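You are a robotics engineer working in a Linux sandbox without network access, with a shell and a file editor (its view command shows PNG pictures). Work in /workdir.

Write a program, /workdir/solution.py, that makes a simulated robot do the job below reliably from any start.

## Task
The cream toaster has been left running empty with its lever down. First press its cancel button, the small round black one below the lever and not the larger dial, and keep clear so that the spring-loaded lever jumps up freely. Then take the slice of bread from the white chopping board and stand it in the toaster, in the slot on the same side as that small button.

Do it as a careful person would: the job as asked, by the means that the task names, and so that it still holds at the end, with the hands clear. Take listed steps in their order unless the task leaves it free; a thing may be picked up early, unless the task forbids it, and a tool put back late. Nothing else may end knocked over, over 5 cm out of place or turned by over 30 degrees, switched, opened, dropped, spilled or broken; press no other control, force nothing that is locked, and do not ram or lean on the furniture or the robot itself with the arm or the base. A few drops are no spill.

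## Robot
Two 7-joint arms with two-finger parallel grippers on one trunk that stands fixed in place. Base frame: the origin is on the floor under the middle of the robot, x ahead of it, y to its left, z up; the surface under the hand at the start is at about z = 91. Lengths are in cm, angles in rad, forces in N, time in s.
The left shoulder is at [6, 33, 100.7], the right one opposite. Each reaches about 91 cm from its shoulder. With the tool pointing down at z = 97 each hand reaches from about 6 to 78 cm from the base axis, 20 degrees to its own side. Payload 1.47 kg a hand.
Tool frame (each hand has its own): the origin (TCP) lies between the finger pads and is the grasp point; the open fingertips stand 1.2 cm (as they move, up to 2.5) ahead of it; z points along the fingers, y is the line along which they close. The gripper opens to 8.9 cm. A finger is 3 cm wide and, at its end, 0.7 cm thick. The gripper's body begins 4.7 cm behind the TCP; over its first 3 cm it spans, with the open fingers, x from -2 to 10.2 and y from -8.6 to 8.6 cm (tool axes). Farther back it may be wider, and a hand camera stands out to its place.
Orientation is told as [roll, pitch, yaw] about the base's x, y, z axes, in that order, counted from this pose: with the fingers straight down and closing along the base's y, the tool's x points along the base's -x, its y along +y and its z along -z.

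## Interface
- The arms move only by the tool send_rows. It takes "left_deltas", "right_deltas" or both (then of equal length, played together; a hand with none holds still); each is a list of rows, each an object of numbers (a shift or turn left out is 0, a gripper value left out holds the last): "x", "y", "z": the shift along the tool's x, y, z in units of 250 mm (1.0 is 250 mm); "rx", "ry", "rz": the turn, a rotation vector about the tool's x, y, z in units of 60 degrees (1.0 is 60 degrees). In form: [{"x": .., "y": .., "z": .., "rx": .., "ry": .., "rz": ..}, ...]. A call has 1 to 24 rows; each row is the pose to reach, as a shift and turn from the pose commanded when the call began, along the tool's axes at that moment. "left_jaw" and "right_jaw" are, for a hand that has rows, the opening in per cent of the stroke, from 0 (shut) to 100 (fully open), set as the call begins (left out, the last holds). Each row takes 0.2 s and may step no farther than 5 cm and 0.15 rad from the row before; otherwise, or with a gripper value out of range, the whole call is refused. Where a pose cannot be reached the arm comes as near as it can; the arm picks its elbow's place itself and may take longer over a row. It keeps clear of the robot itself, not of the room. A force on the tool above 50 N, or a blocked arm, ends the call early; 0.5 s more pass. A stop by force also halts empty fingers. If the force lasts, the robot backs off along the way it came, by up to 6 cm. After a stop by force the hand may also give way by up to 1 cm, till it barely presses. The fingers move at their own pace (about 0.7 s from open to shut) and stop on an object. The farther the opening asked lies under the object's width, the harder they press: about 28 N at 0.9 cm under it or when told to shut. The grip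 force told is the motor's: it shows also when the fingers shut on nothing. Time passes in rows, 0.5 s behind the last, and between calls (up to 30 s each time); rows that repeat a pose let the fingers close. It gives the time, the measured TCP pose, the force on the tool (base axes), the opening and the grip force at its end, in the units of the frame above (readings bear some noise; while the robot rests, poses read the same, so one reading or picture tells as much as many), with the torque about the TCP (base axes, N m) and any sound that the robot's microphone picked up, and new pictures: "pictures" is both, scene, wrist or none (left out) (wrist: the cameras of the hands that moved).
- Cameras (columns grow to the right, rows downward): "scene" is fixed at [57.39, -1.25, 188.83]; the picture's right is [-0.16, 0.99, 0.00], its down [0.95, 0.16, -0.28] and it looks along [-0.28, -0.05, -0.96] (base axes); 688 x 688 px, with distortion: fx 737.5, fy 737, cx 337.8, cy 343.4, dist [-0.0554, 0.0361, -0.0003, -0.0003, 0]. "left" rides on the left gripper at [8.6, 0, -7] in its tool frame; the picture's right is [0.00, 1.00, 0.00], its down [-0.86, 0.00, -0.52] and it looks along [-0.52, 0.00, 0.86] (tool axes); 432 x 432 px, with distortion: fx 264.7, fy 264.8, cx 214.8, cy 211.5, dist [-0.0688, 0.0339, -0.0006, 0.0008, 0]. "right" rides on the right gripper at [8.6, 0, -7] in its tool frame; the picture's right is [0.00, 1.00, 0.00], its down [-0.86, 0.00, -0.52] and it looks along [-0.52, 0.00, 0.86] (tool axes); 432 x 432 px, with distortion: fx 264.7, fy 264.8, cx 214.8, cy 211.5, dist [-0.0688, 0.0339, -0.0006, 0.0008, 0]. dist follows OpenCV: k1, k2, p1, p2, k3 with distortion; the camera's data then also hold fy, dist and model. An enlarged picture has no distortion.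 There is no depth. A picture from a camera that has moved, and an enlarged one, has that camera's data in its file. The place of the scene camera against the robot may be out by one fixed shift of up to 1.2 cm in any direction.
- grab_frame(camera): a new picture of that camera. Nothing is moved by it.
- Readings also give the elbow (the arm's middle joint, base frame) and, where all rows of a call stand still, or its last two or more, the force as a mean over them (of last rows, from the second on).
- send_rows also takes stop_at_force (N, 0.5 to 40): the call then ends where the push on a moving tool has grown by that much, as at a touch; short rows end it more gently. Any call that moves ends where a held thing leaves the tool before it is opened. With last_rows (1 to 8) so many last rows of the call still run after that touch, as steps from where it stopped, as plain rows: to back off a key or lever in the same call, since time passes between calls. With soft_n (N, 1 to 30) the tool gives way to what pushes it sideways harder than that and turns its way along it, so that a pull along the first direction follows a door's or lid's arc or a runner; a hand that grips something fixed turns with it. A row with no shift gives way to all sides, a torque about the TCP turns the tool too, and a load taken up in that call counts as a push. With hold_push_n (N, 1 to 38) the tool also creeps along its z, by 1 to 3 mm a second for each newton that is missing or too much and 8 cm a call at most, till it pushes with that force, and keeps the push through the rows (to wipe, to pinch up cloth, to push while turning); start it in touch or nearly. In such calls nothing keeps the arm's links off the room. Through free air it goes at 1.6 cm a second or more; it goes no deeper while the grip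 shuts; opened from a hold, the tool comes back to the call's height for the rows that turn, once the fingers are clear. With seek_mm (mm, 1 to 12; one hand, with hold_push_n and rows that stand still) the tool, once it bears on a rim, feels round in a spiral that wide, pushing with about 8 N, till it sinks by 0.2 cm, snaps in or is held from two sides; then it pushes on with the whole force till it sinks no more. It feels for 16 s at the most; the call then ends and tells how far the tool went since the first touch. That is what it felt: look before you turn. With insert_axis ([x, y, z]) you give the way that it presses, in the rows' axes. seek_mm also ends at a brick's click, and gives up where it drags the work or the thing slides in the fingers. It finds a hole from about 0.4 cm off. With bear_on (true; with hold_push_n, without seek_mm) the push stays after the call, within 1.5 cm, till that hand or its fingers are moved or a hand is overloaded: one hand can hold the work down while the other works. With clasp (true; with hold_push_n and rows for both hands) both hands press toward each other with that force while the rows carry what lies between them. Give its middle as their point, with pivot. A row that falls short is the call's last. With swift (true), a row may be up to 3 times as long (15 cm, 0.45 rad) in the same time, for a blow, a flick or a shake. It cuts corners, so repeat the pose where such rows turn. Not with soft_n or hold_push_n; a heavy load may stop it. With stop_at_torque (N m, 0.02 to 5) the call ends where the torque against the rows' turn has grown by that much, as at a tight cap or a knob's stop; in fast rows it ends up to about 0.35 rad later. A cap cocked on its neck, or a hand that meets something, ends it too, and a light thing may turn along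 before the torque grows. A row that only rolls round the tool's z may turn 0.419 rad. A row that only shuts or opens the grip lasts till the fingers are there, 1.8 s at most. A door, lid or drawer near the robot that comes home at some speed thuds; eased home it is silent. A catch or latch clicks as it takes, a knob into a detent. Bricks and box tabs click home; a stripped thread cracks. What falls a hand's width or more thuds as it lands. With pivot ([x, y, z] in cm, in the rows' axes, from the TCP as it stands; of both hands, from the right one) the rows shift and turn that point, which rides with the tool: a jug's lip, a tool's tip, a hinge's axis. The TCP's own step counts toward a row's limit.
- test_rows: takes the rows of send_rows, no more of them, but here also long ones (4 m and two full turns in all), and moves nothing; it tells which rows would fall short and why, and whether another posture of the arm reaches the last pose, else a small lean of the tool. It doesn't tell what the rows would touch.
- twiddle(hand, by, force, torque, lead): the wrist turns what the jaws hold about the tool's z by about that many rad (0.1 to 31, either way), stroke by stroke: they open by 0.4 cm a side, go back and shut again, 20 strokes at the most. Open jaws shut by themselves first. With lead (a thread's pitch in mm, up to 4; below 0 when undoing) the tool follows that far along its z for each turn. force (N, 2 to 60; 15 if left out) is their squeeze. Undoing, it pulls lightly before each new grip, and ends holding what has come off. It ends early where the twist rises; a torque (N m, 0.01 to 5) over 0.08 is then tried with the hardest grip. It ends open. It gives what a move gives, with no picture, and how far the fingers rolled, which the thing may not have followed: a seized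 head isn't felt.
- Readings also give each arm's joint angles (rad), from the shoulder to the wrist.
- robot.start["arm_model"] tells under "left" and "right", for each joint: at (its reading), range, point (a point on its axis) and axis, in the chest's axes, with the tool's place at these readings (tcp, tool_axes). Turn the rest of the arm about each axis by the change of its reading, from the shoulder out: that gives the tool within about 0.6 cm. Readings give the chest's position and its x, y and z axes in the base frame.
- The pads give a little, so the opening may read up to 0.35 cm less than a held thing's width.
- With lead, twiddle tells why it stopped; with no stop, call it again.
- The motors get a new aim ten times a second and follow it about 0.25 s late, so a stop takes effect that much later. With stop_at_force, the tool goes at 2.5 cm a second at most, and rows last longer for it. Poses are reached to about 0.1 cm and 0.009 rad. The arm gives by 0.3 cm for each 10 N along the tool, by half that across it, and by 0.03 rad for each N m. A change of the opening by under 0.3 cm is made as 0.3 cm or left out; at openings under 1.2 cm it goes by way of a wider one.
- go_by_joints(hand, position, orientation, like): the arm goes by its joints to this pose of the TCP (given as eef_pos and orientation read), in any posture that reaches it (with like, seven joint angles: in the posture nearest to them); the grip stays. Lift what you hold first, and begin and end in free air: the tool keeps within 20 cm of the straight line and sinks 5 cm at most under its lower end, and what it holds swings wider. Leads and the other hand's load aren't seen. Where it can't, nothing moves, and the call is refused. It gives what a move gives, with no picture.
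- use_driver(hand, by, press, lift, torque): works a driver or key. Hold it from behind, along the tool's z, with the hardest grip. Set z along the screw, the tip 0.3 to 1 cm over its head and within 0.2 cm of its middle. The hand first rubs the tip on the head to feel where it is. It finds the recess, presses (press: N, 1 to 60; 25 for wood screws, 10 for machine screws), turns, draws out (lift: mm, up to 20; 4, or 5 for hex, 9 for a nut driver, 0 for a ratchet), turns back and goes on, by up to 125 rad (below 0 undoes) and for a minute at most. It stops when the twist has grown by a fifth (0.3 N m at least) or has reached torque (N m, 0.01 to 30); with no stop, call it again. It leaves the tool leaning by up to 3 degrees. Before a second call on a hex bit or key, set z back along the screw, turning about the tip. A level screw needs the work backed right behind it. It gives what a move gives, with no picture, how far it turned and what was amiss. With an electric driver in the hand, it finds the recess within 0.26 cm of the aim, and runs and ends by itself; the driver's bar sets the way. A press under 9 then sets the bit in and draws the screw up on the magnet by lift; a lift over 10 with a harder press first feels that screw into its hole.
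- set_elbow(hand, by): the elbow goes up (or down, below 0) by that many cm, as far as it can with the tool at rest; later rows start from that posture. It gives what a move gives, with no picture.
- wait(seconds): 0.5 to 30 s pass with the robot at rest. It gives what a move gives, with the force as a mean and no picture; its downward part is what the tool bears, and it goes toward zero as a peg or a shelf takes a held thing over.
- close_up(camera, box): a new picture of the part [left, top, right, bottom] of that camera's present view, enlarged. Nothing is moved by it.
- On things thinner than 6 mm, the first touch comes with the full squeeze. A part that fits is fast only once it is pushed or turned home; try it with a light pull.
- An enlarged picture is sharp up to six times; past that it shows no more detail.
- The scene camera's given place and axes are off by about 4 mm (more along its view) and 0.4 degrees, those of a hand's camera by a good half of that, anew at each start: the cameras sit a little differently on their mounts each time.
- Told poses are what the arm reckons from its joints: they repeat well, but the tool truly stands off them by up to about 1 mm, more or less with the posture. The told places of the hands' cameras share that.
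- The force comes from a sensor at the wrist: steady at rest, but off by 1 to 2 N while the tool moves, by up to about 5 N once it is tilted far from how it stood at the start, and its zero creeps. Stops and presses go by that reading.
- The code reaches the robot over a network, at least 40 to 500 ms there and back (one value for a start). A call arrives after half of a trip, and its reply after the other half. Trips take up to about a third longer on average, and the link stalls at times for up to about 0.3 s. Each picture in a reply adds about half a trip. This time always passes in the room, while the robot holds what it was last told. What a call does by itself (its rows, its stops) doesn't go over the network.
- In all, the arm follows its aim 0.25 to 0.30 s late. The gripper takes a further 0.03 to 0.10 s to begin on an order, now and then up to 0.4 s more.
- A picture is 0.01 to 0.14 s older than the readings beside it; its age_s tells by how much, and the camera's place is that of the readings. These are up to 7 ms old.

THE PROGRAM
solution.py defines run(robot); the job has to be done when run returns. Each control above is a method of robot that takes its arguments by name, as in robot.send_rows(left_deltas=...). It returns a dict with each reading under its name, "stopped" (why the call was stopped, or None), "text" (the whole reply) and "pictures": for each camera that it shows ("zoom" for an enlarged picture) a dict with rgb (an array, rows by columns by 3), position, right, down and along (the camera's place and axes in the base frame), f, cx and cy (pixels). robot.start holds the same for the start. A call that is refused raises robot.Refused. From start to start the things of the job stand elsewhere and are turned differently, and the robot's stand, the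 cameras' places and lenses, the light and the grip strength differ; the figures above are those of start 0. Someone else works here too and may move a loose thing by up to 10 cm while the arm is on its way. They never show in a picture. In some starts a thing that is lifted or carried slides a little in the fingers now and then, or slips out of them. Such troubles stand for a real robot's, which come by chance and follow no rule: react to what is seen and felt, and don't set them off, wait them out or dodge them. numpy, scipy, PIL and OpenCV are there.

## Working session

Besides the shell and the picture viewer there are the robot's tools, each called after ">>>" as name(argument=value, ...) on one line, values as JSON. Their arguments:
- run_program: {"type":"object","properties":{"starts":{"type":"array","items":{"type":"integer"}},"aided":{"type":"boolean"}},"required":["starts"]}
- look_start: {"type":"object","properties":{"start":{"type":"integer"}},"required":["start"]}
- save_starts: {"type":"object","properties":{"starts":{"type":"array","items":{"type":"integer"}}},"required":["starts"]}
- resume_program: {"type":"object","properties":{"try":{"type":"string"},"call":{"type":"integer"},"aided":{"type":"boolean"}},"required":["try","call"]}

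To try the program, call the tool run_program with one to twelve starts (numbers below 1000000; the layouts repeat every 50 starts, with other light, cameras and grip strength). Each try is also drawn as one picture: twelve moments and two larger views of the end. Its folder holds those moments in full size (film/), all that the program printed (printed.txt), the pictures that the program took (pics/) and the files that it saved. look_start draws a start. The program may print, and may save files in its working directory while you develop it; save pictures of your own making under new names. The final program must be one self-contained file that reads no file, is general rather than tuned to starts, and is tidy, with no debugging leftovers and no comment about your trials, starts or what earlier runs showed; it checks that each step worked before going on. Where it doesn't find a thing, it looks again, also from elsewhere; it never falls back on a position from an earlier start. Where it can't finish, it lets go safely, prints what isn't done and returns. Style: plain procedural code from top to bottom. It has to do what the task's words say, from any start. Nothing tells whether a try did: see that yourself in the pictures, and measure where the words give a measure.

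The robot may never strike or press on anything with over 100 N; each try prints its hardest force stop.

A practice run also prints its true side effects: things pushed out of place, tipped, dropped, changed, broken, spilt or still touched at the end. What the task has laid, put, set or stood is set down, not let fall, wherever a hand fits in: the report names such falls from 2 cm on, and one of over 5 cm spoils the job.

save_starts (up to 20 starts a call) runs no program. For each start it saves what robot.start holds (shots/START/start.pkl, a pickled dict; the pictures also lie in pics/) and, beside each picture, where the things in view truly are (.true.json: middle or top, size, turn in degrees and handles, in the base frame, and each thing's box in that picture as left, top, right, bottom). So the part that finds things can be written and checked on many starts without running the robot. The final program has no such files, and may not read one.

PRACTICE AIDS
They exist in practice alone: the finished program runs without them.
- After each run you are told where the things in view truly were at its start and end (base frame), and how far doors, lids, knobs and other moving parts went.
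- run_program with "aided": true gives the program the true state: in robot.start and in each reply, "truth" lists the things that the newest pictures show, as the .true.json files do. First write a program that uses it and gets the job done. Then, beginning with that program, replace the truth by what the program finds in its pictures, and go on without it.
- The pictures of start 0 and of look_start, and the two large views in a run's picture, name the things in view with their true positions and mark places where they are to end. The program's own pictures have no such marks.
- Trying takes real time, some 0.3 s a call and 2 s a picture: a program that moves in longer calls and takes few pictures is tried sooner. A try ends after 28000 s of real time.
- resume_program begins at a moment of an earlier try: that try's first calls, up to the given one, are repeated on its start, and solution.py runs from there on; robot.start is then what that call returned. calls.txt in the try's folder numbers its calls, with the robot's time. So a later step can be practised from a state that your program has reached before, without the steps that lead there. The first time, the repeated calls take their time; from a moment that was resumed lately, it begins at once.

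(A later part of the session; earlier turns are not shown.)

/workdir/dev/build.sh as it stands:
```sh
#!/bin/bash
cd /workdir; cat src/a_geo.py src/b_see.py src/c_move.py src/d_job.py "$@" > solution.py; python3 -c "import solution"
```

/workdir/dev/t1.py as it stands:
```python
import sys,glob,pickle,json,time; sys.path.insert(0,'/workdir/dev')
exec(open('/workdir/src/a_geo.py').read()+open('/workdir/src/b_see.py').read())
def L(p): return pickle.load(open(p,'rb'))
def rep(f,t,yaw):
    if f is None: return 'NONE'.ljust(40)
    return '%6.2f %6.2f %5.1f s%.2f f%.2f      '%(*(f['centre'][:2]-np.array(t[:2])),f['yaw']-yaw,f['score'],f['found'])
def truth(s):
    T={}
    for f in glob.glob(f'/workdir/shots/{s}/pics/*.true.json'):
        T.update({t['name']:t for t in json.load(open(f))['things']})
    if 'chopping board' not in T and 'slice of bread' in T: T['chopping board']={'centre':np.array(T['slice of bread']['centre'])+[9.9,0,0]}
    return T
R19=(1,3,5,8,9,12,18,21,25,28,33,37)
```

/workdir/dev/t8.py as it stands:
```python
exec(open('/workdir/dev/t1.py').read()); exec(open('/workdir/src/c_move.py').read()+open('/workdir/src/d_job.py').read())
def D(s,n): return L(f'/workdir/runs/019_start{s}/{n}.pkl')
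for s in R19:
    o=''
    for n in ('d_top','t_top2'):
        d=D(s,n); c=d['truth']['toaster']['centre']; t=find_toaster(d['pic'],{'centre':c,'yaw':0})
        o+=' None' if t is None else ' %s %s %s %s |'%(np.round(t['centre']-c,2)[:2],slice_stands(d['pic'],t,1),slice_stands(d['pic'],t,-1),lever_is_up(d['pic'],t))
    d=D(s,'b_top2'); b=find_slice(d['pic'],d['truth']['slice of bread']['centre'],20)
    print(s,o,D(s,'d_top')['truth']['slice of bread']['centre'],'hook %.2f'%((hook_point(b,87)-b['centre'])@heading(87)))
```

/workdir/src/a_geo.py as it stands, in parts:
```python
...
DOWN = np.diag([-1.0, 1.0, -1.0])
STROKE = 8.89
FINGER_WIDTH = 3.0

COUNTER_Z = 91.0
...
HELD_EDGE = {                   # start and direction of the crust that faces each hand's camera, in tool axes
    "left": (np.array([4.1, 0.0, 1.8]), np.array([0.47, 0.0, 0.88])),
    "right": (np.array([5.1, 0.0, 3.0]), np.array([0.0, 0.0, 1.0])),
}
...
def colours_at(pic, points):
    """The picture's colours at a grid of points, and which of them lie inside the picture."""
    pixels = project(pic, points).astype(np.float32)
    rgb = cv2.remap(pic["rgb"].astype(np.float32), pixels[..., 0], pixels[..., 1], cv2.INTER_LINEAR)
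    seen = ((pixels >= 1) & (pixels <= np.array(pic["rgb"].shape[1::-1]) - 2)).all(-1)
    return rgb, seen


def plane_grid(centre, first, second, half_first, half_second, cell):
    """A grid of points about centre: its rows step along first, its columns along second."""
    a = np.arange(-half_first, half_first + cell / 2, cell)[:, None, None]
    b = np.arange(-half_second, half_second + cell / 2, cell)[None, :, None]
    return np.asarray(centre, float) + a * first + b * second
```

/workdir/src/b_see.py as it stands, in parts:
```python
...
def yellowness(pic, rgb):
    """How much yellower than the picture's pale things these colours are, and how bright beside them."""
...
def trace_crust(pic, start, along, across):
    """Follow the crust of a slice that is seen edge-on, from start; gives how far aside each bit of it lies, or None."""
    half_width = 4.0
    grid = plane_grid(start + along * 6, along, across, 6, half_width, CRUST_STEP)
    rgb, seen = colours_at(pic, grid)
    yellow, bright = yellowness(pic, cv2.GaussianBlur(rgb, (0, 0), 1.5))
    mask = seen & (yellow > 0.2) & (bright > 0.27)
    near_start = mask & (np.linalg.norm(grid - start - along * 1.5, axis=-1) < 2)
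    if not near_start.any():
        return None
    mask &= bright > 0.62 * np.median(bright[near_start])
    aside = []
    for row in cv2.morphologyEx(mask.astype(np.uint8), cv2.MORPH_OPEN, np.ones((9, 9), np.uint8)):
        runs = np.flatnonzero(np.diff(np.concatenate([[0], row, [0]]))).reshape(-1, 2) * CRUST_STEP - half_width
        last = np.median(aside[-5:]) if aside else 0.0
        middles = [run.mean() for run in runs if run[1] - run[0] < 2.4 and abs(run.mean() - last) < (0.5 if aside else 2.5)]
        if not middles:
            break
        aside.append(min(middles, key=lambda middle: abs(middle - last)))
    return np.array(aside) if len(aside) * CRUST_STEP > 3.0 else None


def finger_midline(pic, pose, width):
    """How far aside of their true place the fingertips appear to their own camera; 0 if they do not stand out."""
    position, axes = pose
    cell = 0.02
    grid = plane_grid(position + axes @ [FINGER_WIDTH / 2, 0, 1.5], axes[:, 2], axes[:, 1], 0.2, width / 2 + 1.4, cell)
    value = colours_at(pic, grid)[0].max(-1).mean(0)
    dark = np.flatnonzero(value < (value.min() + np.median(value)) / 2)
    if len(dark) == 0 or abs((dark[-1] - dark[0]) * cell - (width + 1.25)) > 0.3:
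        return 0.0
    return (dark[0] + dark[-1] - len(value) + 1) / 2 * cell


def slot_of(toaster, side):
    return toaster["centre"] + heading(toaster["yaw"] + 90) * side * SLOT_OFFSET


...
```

View /workdir/pics/a.png

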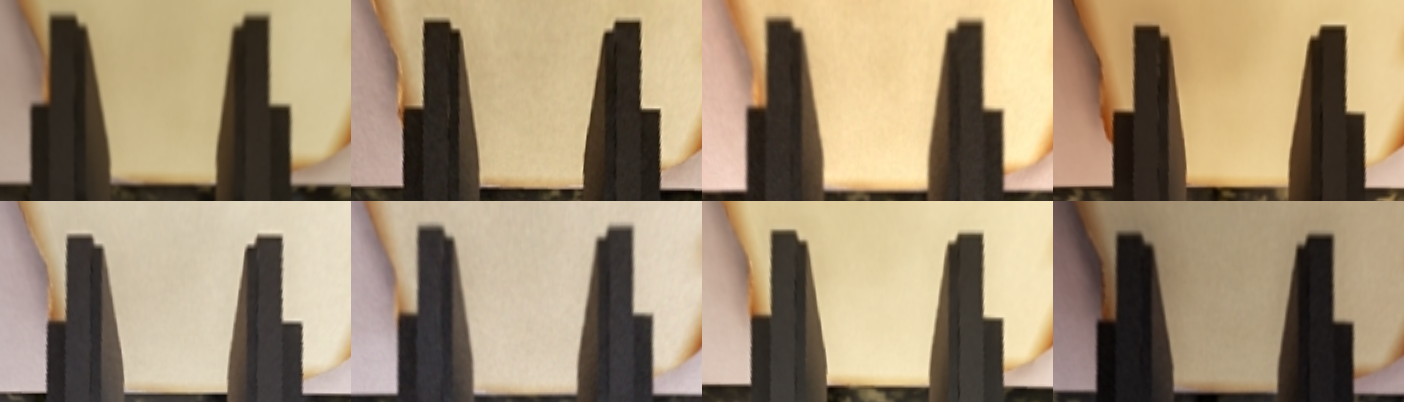

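```bash
cd /workdir; python3 - <<'E'
p='src/b_see.py'; s=open(p).read()
a=s.index('def finger_midline'); b=s.index('def slot_of')
s=s[:a]+'''def finger_midline(pic, pose, width):
    """How far aside of their true place the fingertips appear to their own camera; 0 if they do not stand out."""
    position, axes = pose
    cell, leeway = 0.02, 0.7
    reach = width / 2 + FINGER_THICKNESS
    grid = plane_grid(position + axes @ [FINGER_WIDTH / 2, 0, 1.5], axes[:, 2], axes[:, 1], 0.2, reach + leeway, cell)
    value = colours_at(pic, grid)[0].max(-1).mean(0)
    fingers = np.abs(np.arange(-reach, reach + cell / 2, cell)) > width / 2 - 0.2
    match = np.correlate(value, fingers / fingers.sum())
    return match.argmin() * cell - leeway if match.min() < 0.6 * np.median(value) else 0.0


'''+s[b:]
open(p,'w').write(s)
p='src/a_geo.py'; s=open(p).read()
s=s.replace('FINGER_WIDTH = 3.0\n','FINGER_WIDTH, FINGER_THICKNESS = 3.0, 0.7\n')
open(p,'w').write(s)
E
python3 dev/t11.py; grep -h finger_mid runs/022_start{0,2,4,6,7,10,11,17}/log.txt
cat > dev/t13.py <<'E'
exec(open('/workdir/dev/t1.py').read())
def pose(r,h): return np.array(r[h+'_eef_pos']), Rotation.from_euler('xyz',r[h+'_orientation']).as_matrix()@DOWN
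rows=[]
for n in ('p13','p14'):
  ims=[]
  for s in (0,2,4,6,7,10,11,17):
    d=L(f'/workdir/runs/022_start{s}/{n}_left.pkl'); p,R=pose(d['r'],'left'); a,b=HELD_EDGE['left']
    g=plane_grid(p+R@a+R@b*5,R@b,R[:,1],7,3,0.04)
    im=colours_at(d['pic'],g)[0].astype(np.uint8).copy()
    c=trace_crust(d['pic'],p+R@a,R@b,R[:,1])
    if c is not None:
        for i,x in enumerate(c): im[int((2+i*.06)/.04),int((x+3)/.04)]=(0,255,0)
    ims.append(im)
  rows.append(np.hstack(ims))
cv2.imwrite('/workdir/pics/a.png',np.vstack(rows)[...,::-1])
E
python3 dev/t13.py
```

```text
0 -0.32   6.2  0.44  1.25     8.3  0.53  0.89     8.3  0.50  1.19     8.3  0.65  0.95    None                 True
2 0.12   5.9  0.35  1.13     8.1  0.47  0.68     8.1  0.38  0.80     8.1  0.38  0.74    None                 True
4 -0.04   6.2  0.35  0.59     8.3  0.62  0.80     8.3  0.50  0.80     8.3  0.65  0.98    None                 True
6 0.22   5.6  0.50  1.16     8.0  0.59  0.56     9.6  0.53 -0.25     7.7  0.56  0.74    None                 True
7 -0.02   5.5  0.44  1.13     7.7  0.59  0.86     7.8  0.50  0.86     7.5  0.63  0.59    None                 True
10 -0.02   5.4  0.35  1.16     7.4  0.35  0.75     7.6  0.36  0.83     7.4  0.41  0.81    None                 True
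11 0.02   4.9  0.30  1.01     6.9  0.32  0.35     7.0  0.38  0.32     6.9  0.62  0.71    None                 True
17 -0.08   5.4  0.32  1.13     7.5  0.35  0.17     7.5  0.35  0.81     7.8  0.32  0.44    None                 True
finger_midline -> -0.30
finger_midline -> 0.10
finger_midline -> -0.05
finger_midline -> 0.00
finger_midline -> -0.02
finger_midline -> -0.03
finger_midline -> 0.00
finger_midline -> -0.08
```

View /workdir/pics/a.png

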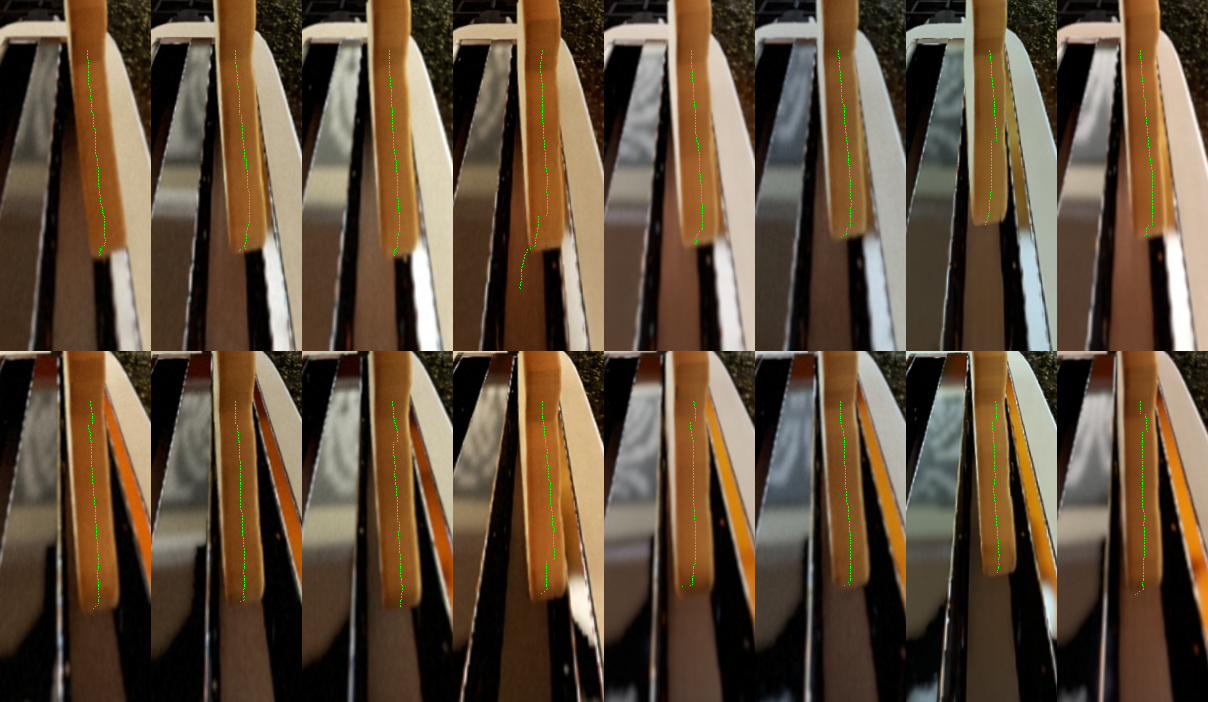

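```bash
cd /workdir; python3 - <<'E'
p='src/b_see.py'; s=open(p).read()
old=s[s.index("    yellow, bright = yellowness(pic, cv2.GaussianBlur(rgb, (0, 0), 1.5))"):s.index("    aside = []")]
new='''    rgb = cv2.GaussianBlur(rgb, (0, 0), 1.5)
    yellow, bright = yellowness(pic, rgb)
    mask = seen & (yellow > 0.2) & (bright > 0.27)
    near_start = mask & (np.linalg.norm(grid - start - along * 1.5, axis=-1) < 2)
    if not near_start.any():
        return None
    mask &= rgb[..., 1] > 0.62 * np.median(rgb[..., 1][near_start])
'''
s=s.replace(old,new); open(p,'w').write(s)
E
python3 dev/t11.py; python3 dev/t13.py; cat dev/t7.py; python3 dev/t7.py; python3 dev/t8.py
```

```text
0 -0.32   6.2  0.44  1.22     8.3  0.56  0.91     8.3  0.50  1.17     8.4  0.65  0.98    None                 True
2 0.12   5.9  0.35  1.13     8.1  0.52  0.71     8.1  0.38  0.80     8.1  0.38  0.72    None                 True
4 -0.04   6.2  0.35  0.59     8.3  0.71  0.86     8.3  0.50  0.80     8.3  0.65  0.99    None                 True
6 0.22   5.7  0.50  1.19     8.0  0.59  0.59     9.2  0.53 -0.28     7.7  0.56  0.74    None                 True
7 -0.02   5.5  0.44  1.10     7.7  0.60  0.89     7.8  0.50  0.86     7.3  0.63  0.59    None                 True
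10 -0.02   5.5  0.35  1.16     7.4  0.35  0.80     7.6  0.36  0.83     7.4  0.41  0.83    None                 True
11 0.02   4.9  0.30  1.01     6.9  0.35  0.39     7.0  0.38  0.32     6.9  0.62  0.75    None                 True
17 -0.08   5.4  0.32  1.10     7.5  0.35  0.20     7.5  0.35  0.81     7.7  0.41  0.50    None                 True
exec(open('/workdir/dev/t1.py').read())
import os
def pose(r,h): return np.array(r[h+'_eef_pos']), Rotation.from_euler('xyz',r[h+'_orientation']).as_matrix()@DOWN
def f(a): return 'None'.ljust(20) if a is None else '%4.1f %5.2f %5.2f    '%(len(a)*.06,np.median(a[:10]),np.median(a[-15:-3]))
ims=[]
for d0 in sorted(glob.glob('/workdir/runs/01[89]_*')):
    o=d0[-11:]+' '; row=[]
    for n,h in (('b_lift','right'),('h_far','right'),('h_left','left'),('c_before','left'),('c_over','left')):
        if not os.path.exists(f'{d0}/{n}.pkl'): o+='-'.ljust(20); row.append(np.zeros((201,134,3),np.uint8)); continue
        d=L(f'{d0}/{n}.pkl'); p,R=pose(d['r'],h); tip=p+R[:,2]*tip_ahead(1.05)
        if n=='b_lift': a=(tip+R@[5.1,0,0.5],R[:,2],R[:,1])
        elif n=='h_far': a=(tip+R@[-6.2,0,1.0],R[:,2],R[:,1])
        else: a=(tip+R@[4.1,0,-0.7],R@[.47,0,.88],R[:,1])
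        o+=f(trace_crust(d['pic'],*a)); row.append(colours_at(d['pic'],plane_grid(a[0]+a[1]*6,a[1],a[2],6,4,.06))[0].astype(np.uint8))
    if os.path.exists(f'{d0}/c_before.pkl'):
        d=L(f'{d0}/c_before.pkl'); c=d['truth']['toaster']['centre']; cc,y,fo=fit_rectangle(d['pic'],at_height(c,110),0,FRAME_SIZE,False); o+='fit %.2f %.2f %.1f f%.2f'%(*(cc-c)[:2],y,fo)
    print(o); ims.append(np.hstack(row))
ims=ims[:12]
cv2.imwrite('/workdir/pics/a.png',np.vstack([np.hstack(ims[i:i+2]) for i in range(0,12,2)])[...,::-1])
/018_start0  7.4 -0.60 -1.60     5.6  0.35 -0.16     6.4  0.44  1.19     8.1  0.47  0.65     8.8  0.42  0.41    fit -0.25 -0.09 -0.4 f0.54
018_start12  7.9  0.11 -0.49    None                None                None                None                fit -0.12 -0.47 -3.2 f0.31
018_start14  7.6 -0.30 -1.09     6.2  0.56 -0.07     5.7  0.75  1.91     7.8  0.59  0.81     8.0  0.65  0.98    fit 0.02 -0.01 -0.1 f0.54
018_start25 None                None                None                None                None                fit -0.08 -0.74 -2.8 f0.33
/018_start5 None                None                None                None                None                fit -0.35 0.13 0.1 f0.80
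/018_start8 None                None                None                None                None                fit -0.19 0.01 -0.1 f0.94
/019_start1  8.6 -0.10 -1.14     6.4  0.38 -0.31     5.3  0.41  1.07     7.1  0.41  0.56     7.3  0.53  0.98    fit 0.41 -0.05 -0.1 f0.56
019_start12  7.3 -0.21 -1.09     6.1  0.35 -0.22     5.9  0.53  1.43     8.2  0.41  0.50     8.2  0.53  0.88    fit -0.03 -0.11 -0.5 f0.58
019_start18  5.5 -0.22 -0.85     6.5  0.39 -0.34     5.2  0.14  0.80     6.8  0.17  0.86     6.8  0.26  1.16    fit 0.16 -0.16 -0.4 f0.65
019_start21  6.7 -0.16 -1.12     6.1  0.05 -0.58     5.9  0.20  0.86     7.9  0.26  0.71     8.1  0.38  0.92    fit -0.27 -0.23 -0.1 f0.64
019_start25  6.8 -0.33 -1.21     6.5  0.41 -0.28     5.5  0.59  1.52     7.5  0.44  1.01     7.9  0.38  0.66    fit 0.21 -0.05 -2.7 f0.54
019_start28  7.3 -0.34 -1.09     6.5  0.35 -0.21     6.0  0.41  1.04     8.2  0.44  0.35     8.6  0.59  0.54    fit -0.09 0.07 -0.1 f0.54
/019_start3  7.7  0.02 -1.03     6.4  0.56 -0.07     5.9  0.59  0.98     7.7  0.71  0.66     8.2  0.71  0.87    fit -0.03 0.29 -0.0 f0.52
019_start33  6.8 -0.37 -1.30     6.0 -0.01 -0.51     5.2  0.08  0.68     6.7  0.20  0.38     7.0  0.11  0.59    fit 0.26 -0.38 -0.2 f0.60
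019_start37  5.9 -0.43 -1.21     5.7  0.14 -0.44     5.9  0.14  0.74     7.8  0.26  0.74     8.1  0.33  0.45    fit -0.25 -0.08 -0.2 f0.57
/019_start5  5.6 -0.58 -1.18     5.9  0.56 -0.10     5.6  0.50  1.43     7.5  0.44  0.92     7.9  0.50  1.01    fit -0.25 0.16 -0.2 f0.58
/019_start8  7.3  0.04 -0.61     6.0  0.29 -0.10     5.9  0.17  0.65     7.7  0.23  0.11     7.7  0.29  0.32    fit -0.21 -0.01 -0.2 f0.65
/019_start9  8.2  0.41 -0.87     5.8  0.23 -0.40     5.5  0.14  0.89     7.4  0.20  0.68     7.6  0.26  0.71    fit -0.00 -0.25 -0.4 f0.65
1  [0.54 0.03] False False True | [0.53 0.02] False False True | [34.6, 4.6, 91.7] hook -4.84
3  [0.05 0.4 ] True False True | [0.15 0.4 ] False False True | [56.7, 17.1, 108.4] hook -4.88
5  [-0.2   0.11] True False True | [-0.34  0.12] False False True | [61.8, 22.2, 108.4] hook -4.81
8  [-0.4 -0.1] True False True | [-0.5  -0.09] False False True | [61.3, 12.0, 108.5] hook -5.00
9  [-0.1  -0.28] True False True | [-0.11 -0.24] False False True | [61.8, 23.0, 108.5] hook -4.81
12  [ 0.14 -0.13] True False True | [ 0.04 -0.09] False False True | [61.9, 13.4, 108.4] hook -4.81
18  [-0.15 -0.26] False False True | [-0.15 -0.2 ] False False True | [42.2, 5.7, 91.7] hook -4.84
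21  [-0.34 -0.2 ] True False True | [-0.39 -0.17] False False True | [55.3, 17.0, 108.5] hook -4.91
25  [ 0.48 -0.12] True False True | [ 0.46 -0.11] False False True | [61.7, 17.8, 108.5] hook -4.79
28  [0.22 0.16] True False True | [0.22 0.19] False False True | [55.7, 22.0, 108.5] hook -4.84
33  [-0.19 -0.45] True False True | [-0.22 -0.43] False False True | [55.4, 12.0, 108.5] hook -4.83
37  [-0.55 -0.07] False False True | [-0.43 -0.1 ] False False True | [52.2, 11.8, 110.6] hook -4.81
```

View /workdir/pics/a.png

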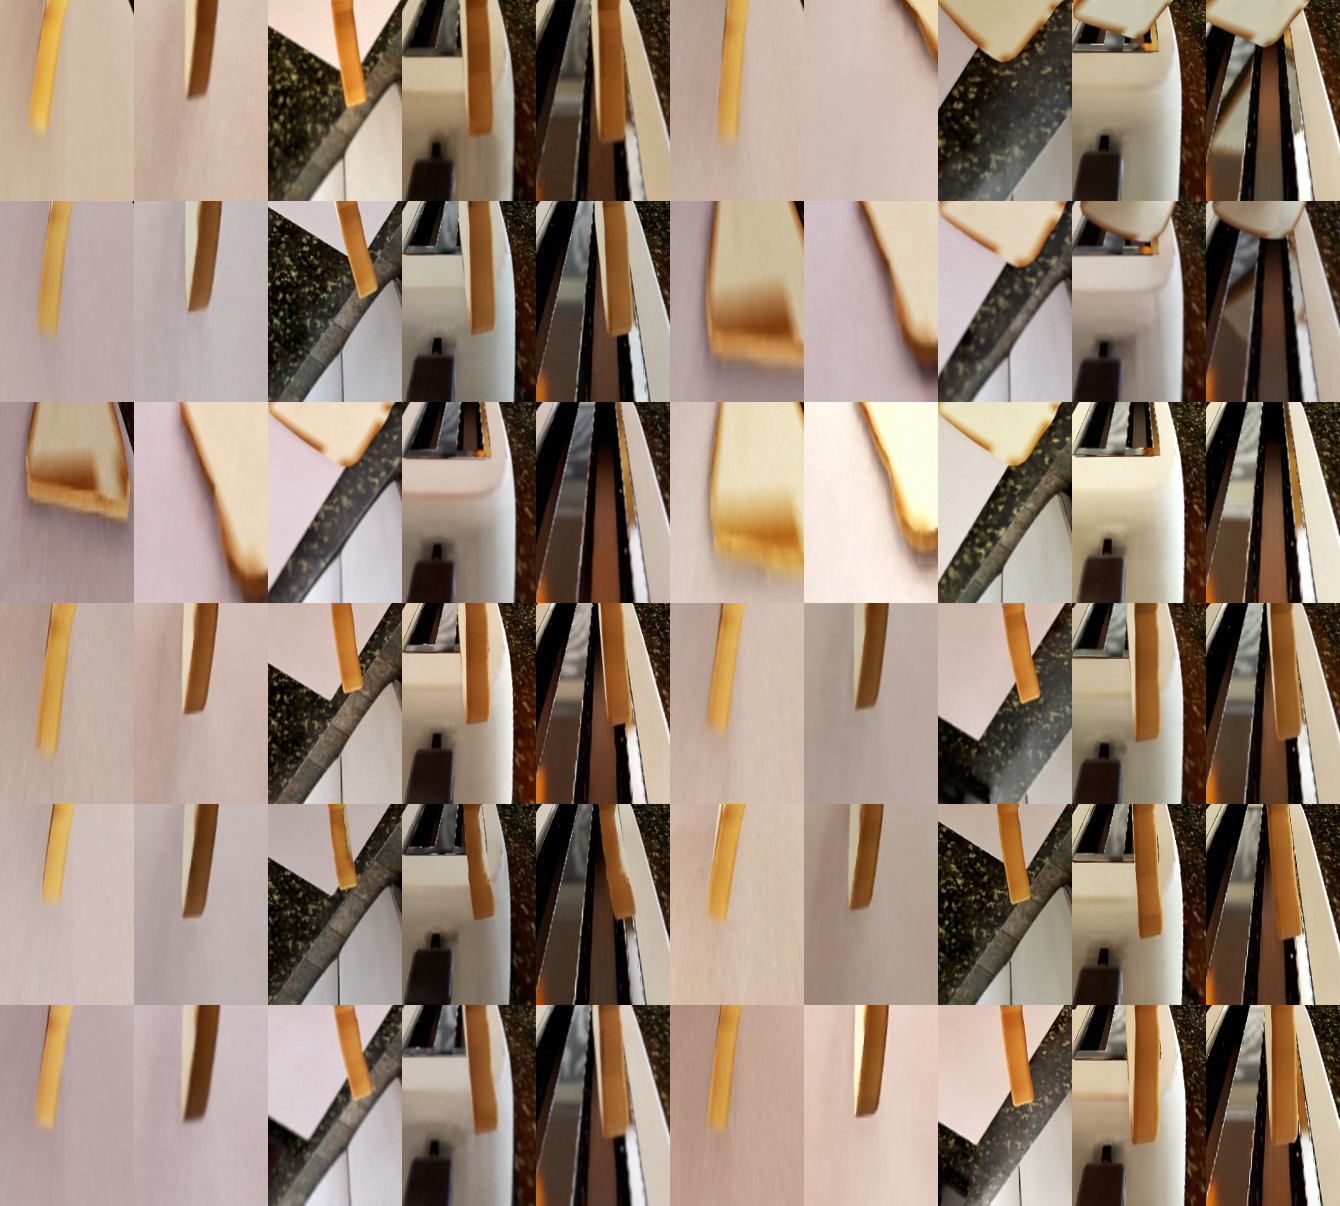

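```bash
cd /workdir; cat > dev/t14.py <<'E'
exec(open('/workdir/dev/t1.py').read())
def pose(r,h): return np.array(r[h+'_eef_pos']), Rotation.from_euler('xyz',r[h+'_orientation']).as_matrix()@DOWN
d=L(f'/workdir/runs/022_start6/p13_left.pkl'); p,R=pose(d['r'],'left'); a,b=HELD_EDGE['left']
g=plane_grid(p+R@a+R@b*6,R@b,R[:,1],6,2,0.25)
rgb=colours_at(d['pic'],g)[0]; y,br=yellowness(d['pic'],rgb)
for i in range(0,len(g),2): print('%4.1f'%(i*.25),' '.join('%3d'%v for v in rgb[i,:,1]),' | ',' '.join('%3d'%(100*v) for v in y[i]))
E
python3 dev/t14.py
```

```text
 0.0   2   0 114 166 135 165  15 182  46  55  62  71  75 182 182   2  21  |   -8   0   0  -1   0  -2  30   5  51  52  45  39  40   3   0  20  42
 0.5   0  22 105 123 130 106   0 184  42  58  62  70  80 178 180 203  18  |    0  -2   0   0   0   0   0   5  60  49  46  41  39   4   2  -2  39
 1.0   1 133 126  98 100  23   0 185  58  73  79  82  89 177 177 180 108  |   -2  -1   0   1   1  13  10   4  54  43  42  41  35   4   4   3  -3
 1.5   7 128  96  90 122   3   0 183  62  77  84  85  93 161 165 171 175  |   16   0   0   0   0  23   0   5  58  42  40  38  37   7   5   4   0
 2.0 110 120  93  95 108   0   0 187  62  77  81  84  87 149 162 163 164  |   -2   0   0   1   1   0   0   4  54  42  38  38  38  11   5   5   5
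 2.5 127 105 102 102  83   0   1 184  63  71  80  78  85 139 162 163 162  |    0   0   1   2   3   0  -2   4  52  44  41  42  40  14   5   5   5
 3.0  92 105 100  78  94   4   8 182  60  68  73  79  81 112 161 164 167  |    0   1   0   1  -1  11   6   3  47  42  41  41  39  22   5   4   4
 3.5  87  88  66  62  17   1  18 150  62  68  72  78  81 106 158 162 163  |    1   0   0   1  11   3  23   5  48  44  38  37  40  23   7   5   5
 4.0  64  62  60  78   0   1  32 104  65  69  73  78  85 113 162 164 163  |    0   2   1   0   0   0  28  13  45  44  39  40  36  28   5   5   5
 4.5  72  76  73  75   0   0  35  61  71  67  78  81  88 124 121 160 161  |    4   4   4   5  -1   8  36  27  41  43  43  38  35  27   6   5   4
 5.0 109 107 107 109   4   2  42  55  90  74  82  86  88 113  37 161 162  |    7   6   6   3  27   8  33  27  30  42  35  37  38  28  47   5   5
 5.5  98  99  96  97   0   0  48  57 107  71  84  86  90 101  91 163 161  |    7   7   7   0   4   3  29  22  22  44  38  38  37  36  10   4   4
 6.0  60  65  62  57   9   4  56  56 127  72  82  85  90  96  77 166 162  |    9   8   9  -3   0  20  25  25  17  45  37  39  36  36  31   2   4
 6.5  54  56  57   5   6  12  57  59 140  69  82  83  90  95  74 102 160  |    8   8   9   6   7  40  26  22  14  46  39  41  37  35  39   6   5
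 7.0  46  47  55   2   0  19  59  58 116  65  80  84  87  96 101 128 160  |   14  12   9  10   0  39  26  23  18  49  39  35  37  34  17  -4   5
 7.5  45  49 105   2  28  29  56  58  88  72  84  83  86  97 182 199 159  |   15  15   0  17  -1  31  25  24  22  42  35  34  34  31  -1  -5   5
 8.0  47  49 105   3   2  42  52  53  47  64  58  27  10  31 198 211 145  |   16  14  -3   5   4  25  25  24  32  31  31  38  31  37  -3  -4   4
 8.5  46  47  56   4   1  46  51  53  45  46  37   0  22  73 202 215  84  |   16  16  -1   2   3  26  26  27  27  27  32   0  12   0  -4  -5   2
 9.0  45  49  27   0   0  43  51  51  47  46  44   0   2  17 202 215 161  |   14  16  -5   3  -3  25  26  28  27  29  24   0  19  15  -4  -5  -5
 9.5  49  66   0   1   0  43  44  46  43  43  41   0   0   5 194 210 187  |   15   2   2  -9   0  33  27  29  27  29  30   2   3  25  -4  -5  -5
10.0  42 110   5   2   0  41  43  43  44  42  40   0   0   0 136 203 212  |   16  -2  -1   5   8  34  28  32  31  31  33   0   1   0   0  -5  -6
10.5  47 114   0   3   1  40  40  42  38  44  37   1   1   1  76 203 210  |   12  -4   1  16  19  33  26  31  34  33  37  16   3   3   1  -5  -5
11.0  49  55   1  16   2  34  40  40  41  40  36   0   5   0 101 195 205  |   11  -3   9   6  24  36  34  30  32  31  34   1   0 -11  -2  -4  -5
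11.5  41  18   3  22   9  37  40  36  38  43  36   3   0   0  65 191 203  |   15  -6  12   7  32  32  26  34  34  27  34  21   8   0   0  -3  -4
12.0  74   0   0  19  20  34  37  41  36  40  35  10   2   2  10 185 196  |    5   3   5  11  33  33  31  30  32  27  35  34   8   4  23  -3  -4
```

```bash
cd /workdir; python3 - <<'E'
p='src/b_see.py'; s=open(p).read()
old=s[s.index("    rgb = cv2.GaussianBlur(rgb, (0, 0), 1.5)\n    yellow, bright"):s.index("    aside = []")]
new='''    yellow, bright = yellowness(pic, cv2.GaussianBlur(rgb, (0, 0), 1.5))
    mask = seen & (yellow > 0.2) & (bright > 0.27)
    near_start = mask & (np.linalg.norm(grid - start - along * 1.5, axis=-1) < 2)
    if not near_start.any():
        return None
    mask &= yellow * bright > 0.55 * np.median((yellow * bright)[near_start])
'''
s=s.replace(old,new); open(p,'w').write(s)
E
python3 dev/t11.py;  python3 dev/t7.py | cut -c1-112; python3 dev/t8.py | cut -c1-90; python3 dev/t13.py;
```

```text
0 -0.32   6.1  0.44  1.22     8.3  0.53  0.89     8.1  0.53  1.25     8.2  0.68  0.92    None                 True
2 0.12   5.8  0.35  1.10     8.3  0.44  0.63     8.0  0.38  0.83     8.0  0.38  0.71    None                 True
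4 -0.04   6.1  0.32  0.56    12.1  0.62  0.11     8.2  0.50  0.86     8.2  0.62  0.98    None                 True
6 0.22   5.5  0.47  1.16     8.3  0.59  0.39     7.9  0.56  0.68     7.9  0.56  0.75    None                 True
7 -0.02   5.5  0.44  1.13     7.7  0.57  0.86     7.7  0.50  0.92     7.6  0.63  0.59    None                 True
10 -0.02   5.3  0.35  1.13     7.4  0.35  0.77     7.5  0.36  0.83     7.3  0.41  0.80    None                 True
11 0.02   4.8  0.29  1.01     6.8  0.29  0.35     6.9  0.38  0.33     6.9  0.36  0.68    None                 True
17 -0.08   5.3  0.32  1.10    11.9  0.32  0.08     7.4  0.38  0.83     7.4  0.35  0.48    None                 True
/018_start0  7.4 -0.60 -1.60     5.5  0.35 -0.16     6.2  0.45  1.19     8.0  0.47  0.68     8.5  0.38  0.50    
018_start12  7.9  0.11 -0.49    None                None                None                None                
018_start14  7.6 -0.30 -1.09     6.2  0.56 -0.07     5.6  0.74  1.88     7.8  0.59  0.81     8.0  0.65  0.98    
018_start25 None                None                None                None                None                
/018_start5 None                None                None                None                None                
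/018_start8 None                None                None                None                None                
/019_start1  8.6 -0.10 -1.14     6.4  0.38 -0.31     5.2  0.39  1.04     7.1  0.41  0.56     7.2  0.53  0.98    
019_start12  7.3 -0.19 -1.09     6.1  0.35 -0.22     5.8  0.53  1.40     8.2  0.44  0.50     8.0  0.54  0.89    
019_start18  5.5 -0.22 -0.85     6.5  0.39 -0.34     5.0  0.14  0.75     6.8  0.15  0.86     6.8  0.23  1.19    
019_start21  6.7 -0.16 -1.12     6.1  0.05 -0.58     5.8  0.17  0.86     7.9  0.32  0.71     8.0  0.32  0.98    
019_start25  6.8 -0.33 -1.21     6.4  0.41 -0.28     5.5  0.57  1.56     7.5  0.44  1.01     7.9  0.38  0.69    
019_start28  7.2 -0.34 -1.09     6.4  0.35 -0.21     5.9  0.38  1.04     8.2  0.44  0.35     8.4  0.59  0.65    
/019_start3  7.7  0.02 -1.03     6.3  0.56 -0.07     5.8  0.56  0.95     7.7  0.71  0.66     7.9  0.71  0.98    
019_start33  6.8 -0.37 -1.30     6.0 -0.01 -0.51     5.1  0.06  0.65     6.7  0.20  0.38     7.0  0.14  0.59    
019_start37  5.9 -0.42 -1.21     5.7  0.14 -0.44     5.8  0.14  0.71     7.8  0.27  0.77     7.9  0.30  0.57    
/019_start5  5.6 -0.58 -1.18     5.8  0.56 -0.10     5.6  0.50  1.43     7.4  0.44  0.95     7.8  0.50  1.01    
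/019_start8  7.3  0.04 -0.61     6.0  0.29 -0.10     5.8  0.20  0.62     7.7  0.23  0.11     7.7  0.29  0.27    
/019_start9  8.2  0.41 -0.87     5.8  0.23 -0.40     5.5  0.17  0.86     7.3  0.20  0.68     7.5  0.26  0.71    
1  [0.54 0.03] False False True | [0.53 0.02] False False True | [34.6, 4.6, 91.7] hook -4
3  [0.05 0.4 ] True False True | [0.15 0.4 ] False False True | [56.7, 17.1, 108.4] hook -
5  [-0.2   0.11] True False True | [-0.34  0.12] False False True | [61.8, 22.2, 108.4] ho
8  [-0.4 -0.1] True False True | [-0.5  -0.09] False False True | [61.3, 12.0, 108.5] hook
9  [-0.1  -0.28] True False True | [-0.11 -0.24] False False True | [61.8, 23.0, 108.5] ho
12  [ 0.14 -0.13] True False True | [ 0.04 -0.09] False False True | [61.9, 13.4, 108.4] h
18  [-0.15 -0.26] False False True | [-0.15 -0.2 ] False False True | [42.2, 5.7, 91.7] ho
21  [-0.34 -0.2 ] True False True | [-0.39 -0.17] False False True | [55.3, 17.0, 108.5] h
25  [ 0.48 -0.12] True False True | [ 0.46 -0.11] False False True | [61.7, 17.8, 108.5] h
28  [0.22 0.16] True False True | [0.22 0.19] False False True | [55.7, 22.0, 108.5] hook 
33  [-0.19 -0.45] True False True | [-0.22 -0.43] False False True | [55.4, 12.0, 108.5] h
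37  [-0.55 -0.07] False False True | [-0.43 -0.1 ] False False True | [52.2, 11.8, 110.6] 
```

View /workdir/pics/a.png

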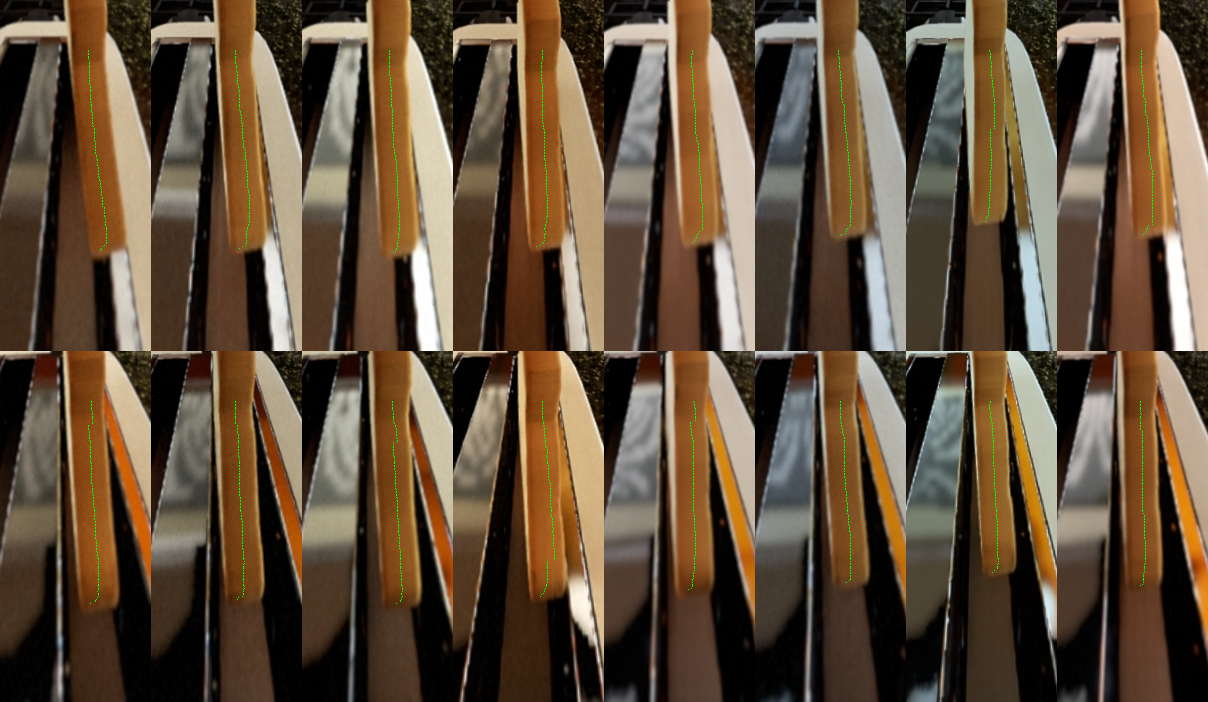

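```bash
cd /workdir; python3 - <<'E'
p='src/b_see.py'; s=open(p).read()
s=s.replace('''    mask &= yellow * bright > 0.55 * np.median((yellow * bright)[near_start])
''','''    for measure, least in ((bright, 0.62), (yellow * bright, 0.55)):
        mask &= measure > least * np.median(measure[near_start])
''')
open(p,'w').write(s)
p='dev/debug.py'; s=open(p).read()
s=s.replace('"carry"','"enter_slot", "draw_to_edge", "view_slice", "view_toaster", "lay_down", "withdraw", "cancel_toaster", "turn_left_hand", "slide_slice"')
open(p,'w').write(s)
E
python3 dev/t11.py; dev/build.sh dev/debug.py; rm -f log.txt
```

```text
0 -0.32   6.1  0.44  1.22     8.3  0.53  0.89     8.1  0.53  1.25     8.2  0.68  0.92    None                 True
2 0.12   5.8  0.35  1.10     8.1  0.44  0.68     8.0  0.38  0.83     8.0  0.38  0.71    None                 True
4 -0.04   6.1  0.32  0.56     8.2  0.62  0.86     8.2  0.50  0.86     8.2  0.62  0.98    None                 True
6 0.22   5.5  0.47  1.16     8.0  0.59  0.50     7.9  0.56  0.68     7.7  0.56  0.77    None                 True
7 -0.02   5.5  0.44  1.13     7.7  0.57  0.86     7.7  0.50  0.92     7.5  0.63  0.59    None                 True
10 -0.02   5.3  0.35  1.13     7.3  0.35  0.77     7.5  0.36  0.83     7.3  0.41  0.80    None                 True
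11 0.02   4.8  0.29  1.01     6.8  0.29  0.35     6.9  0.38  0.33     6.8  0.36  0.71    None                 True
17 -0.08   5.3  0.32  1.10     7.5  0.32  0.17     7.4  0.38  0.83     7.4  0.35  0.48    None                 True
```

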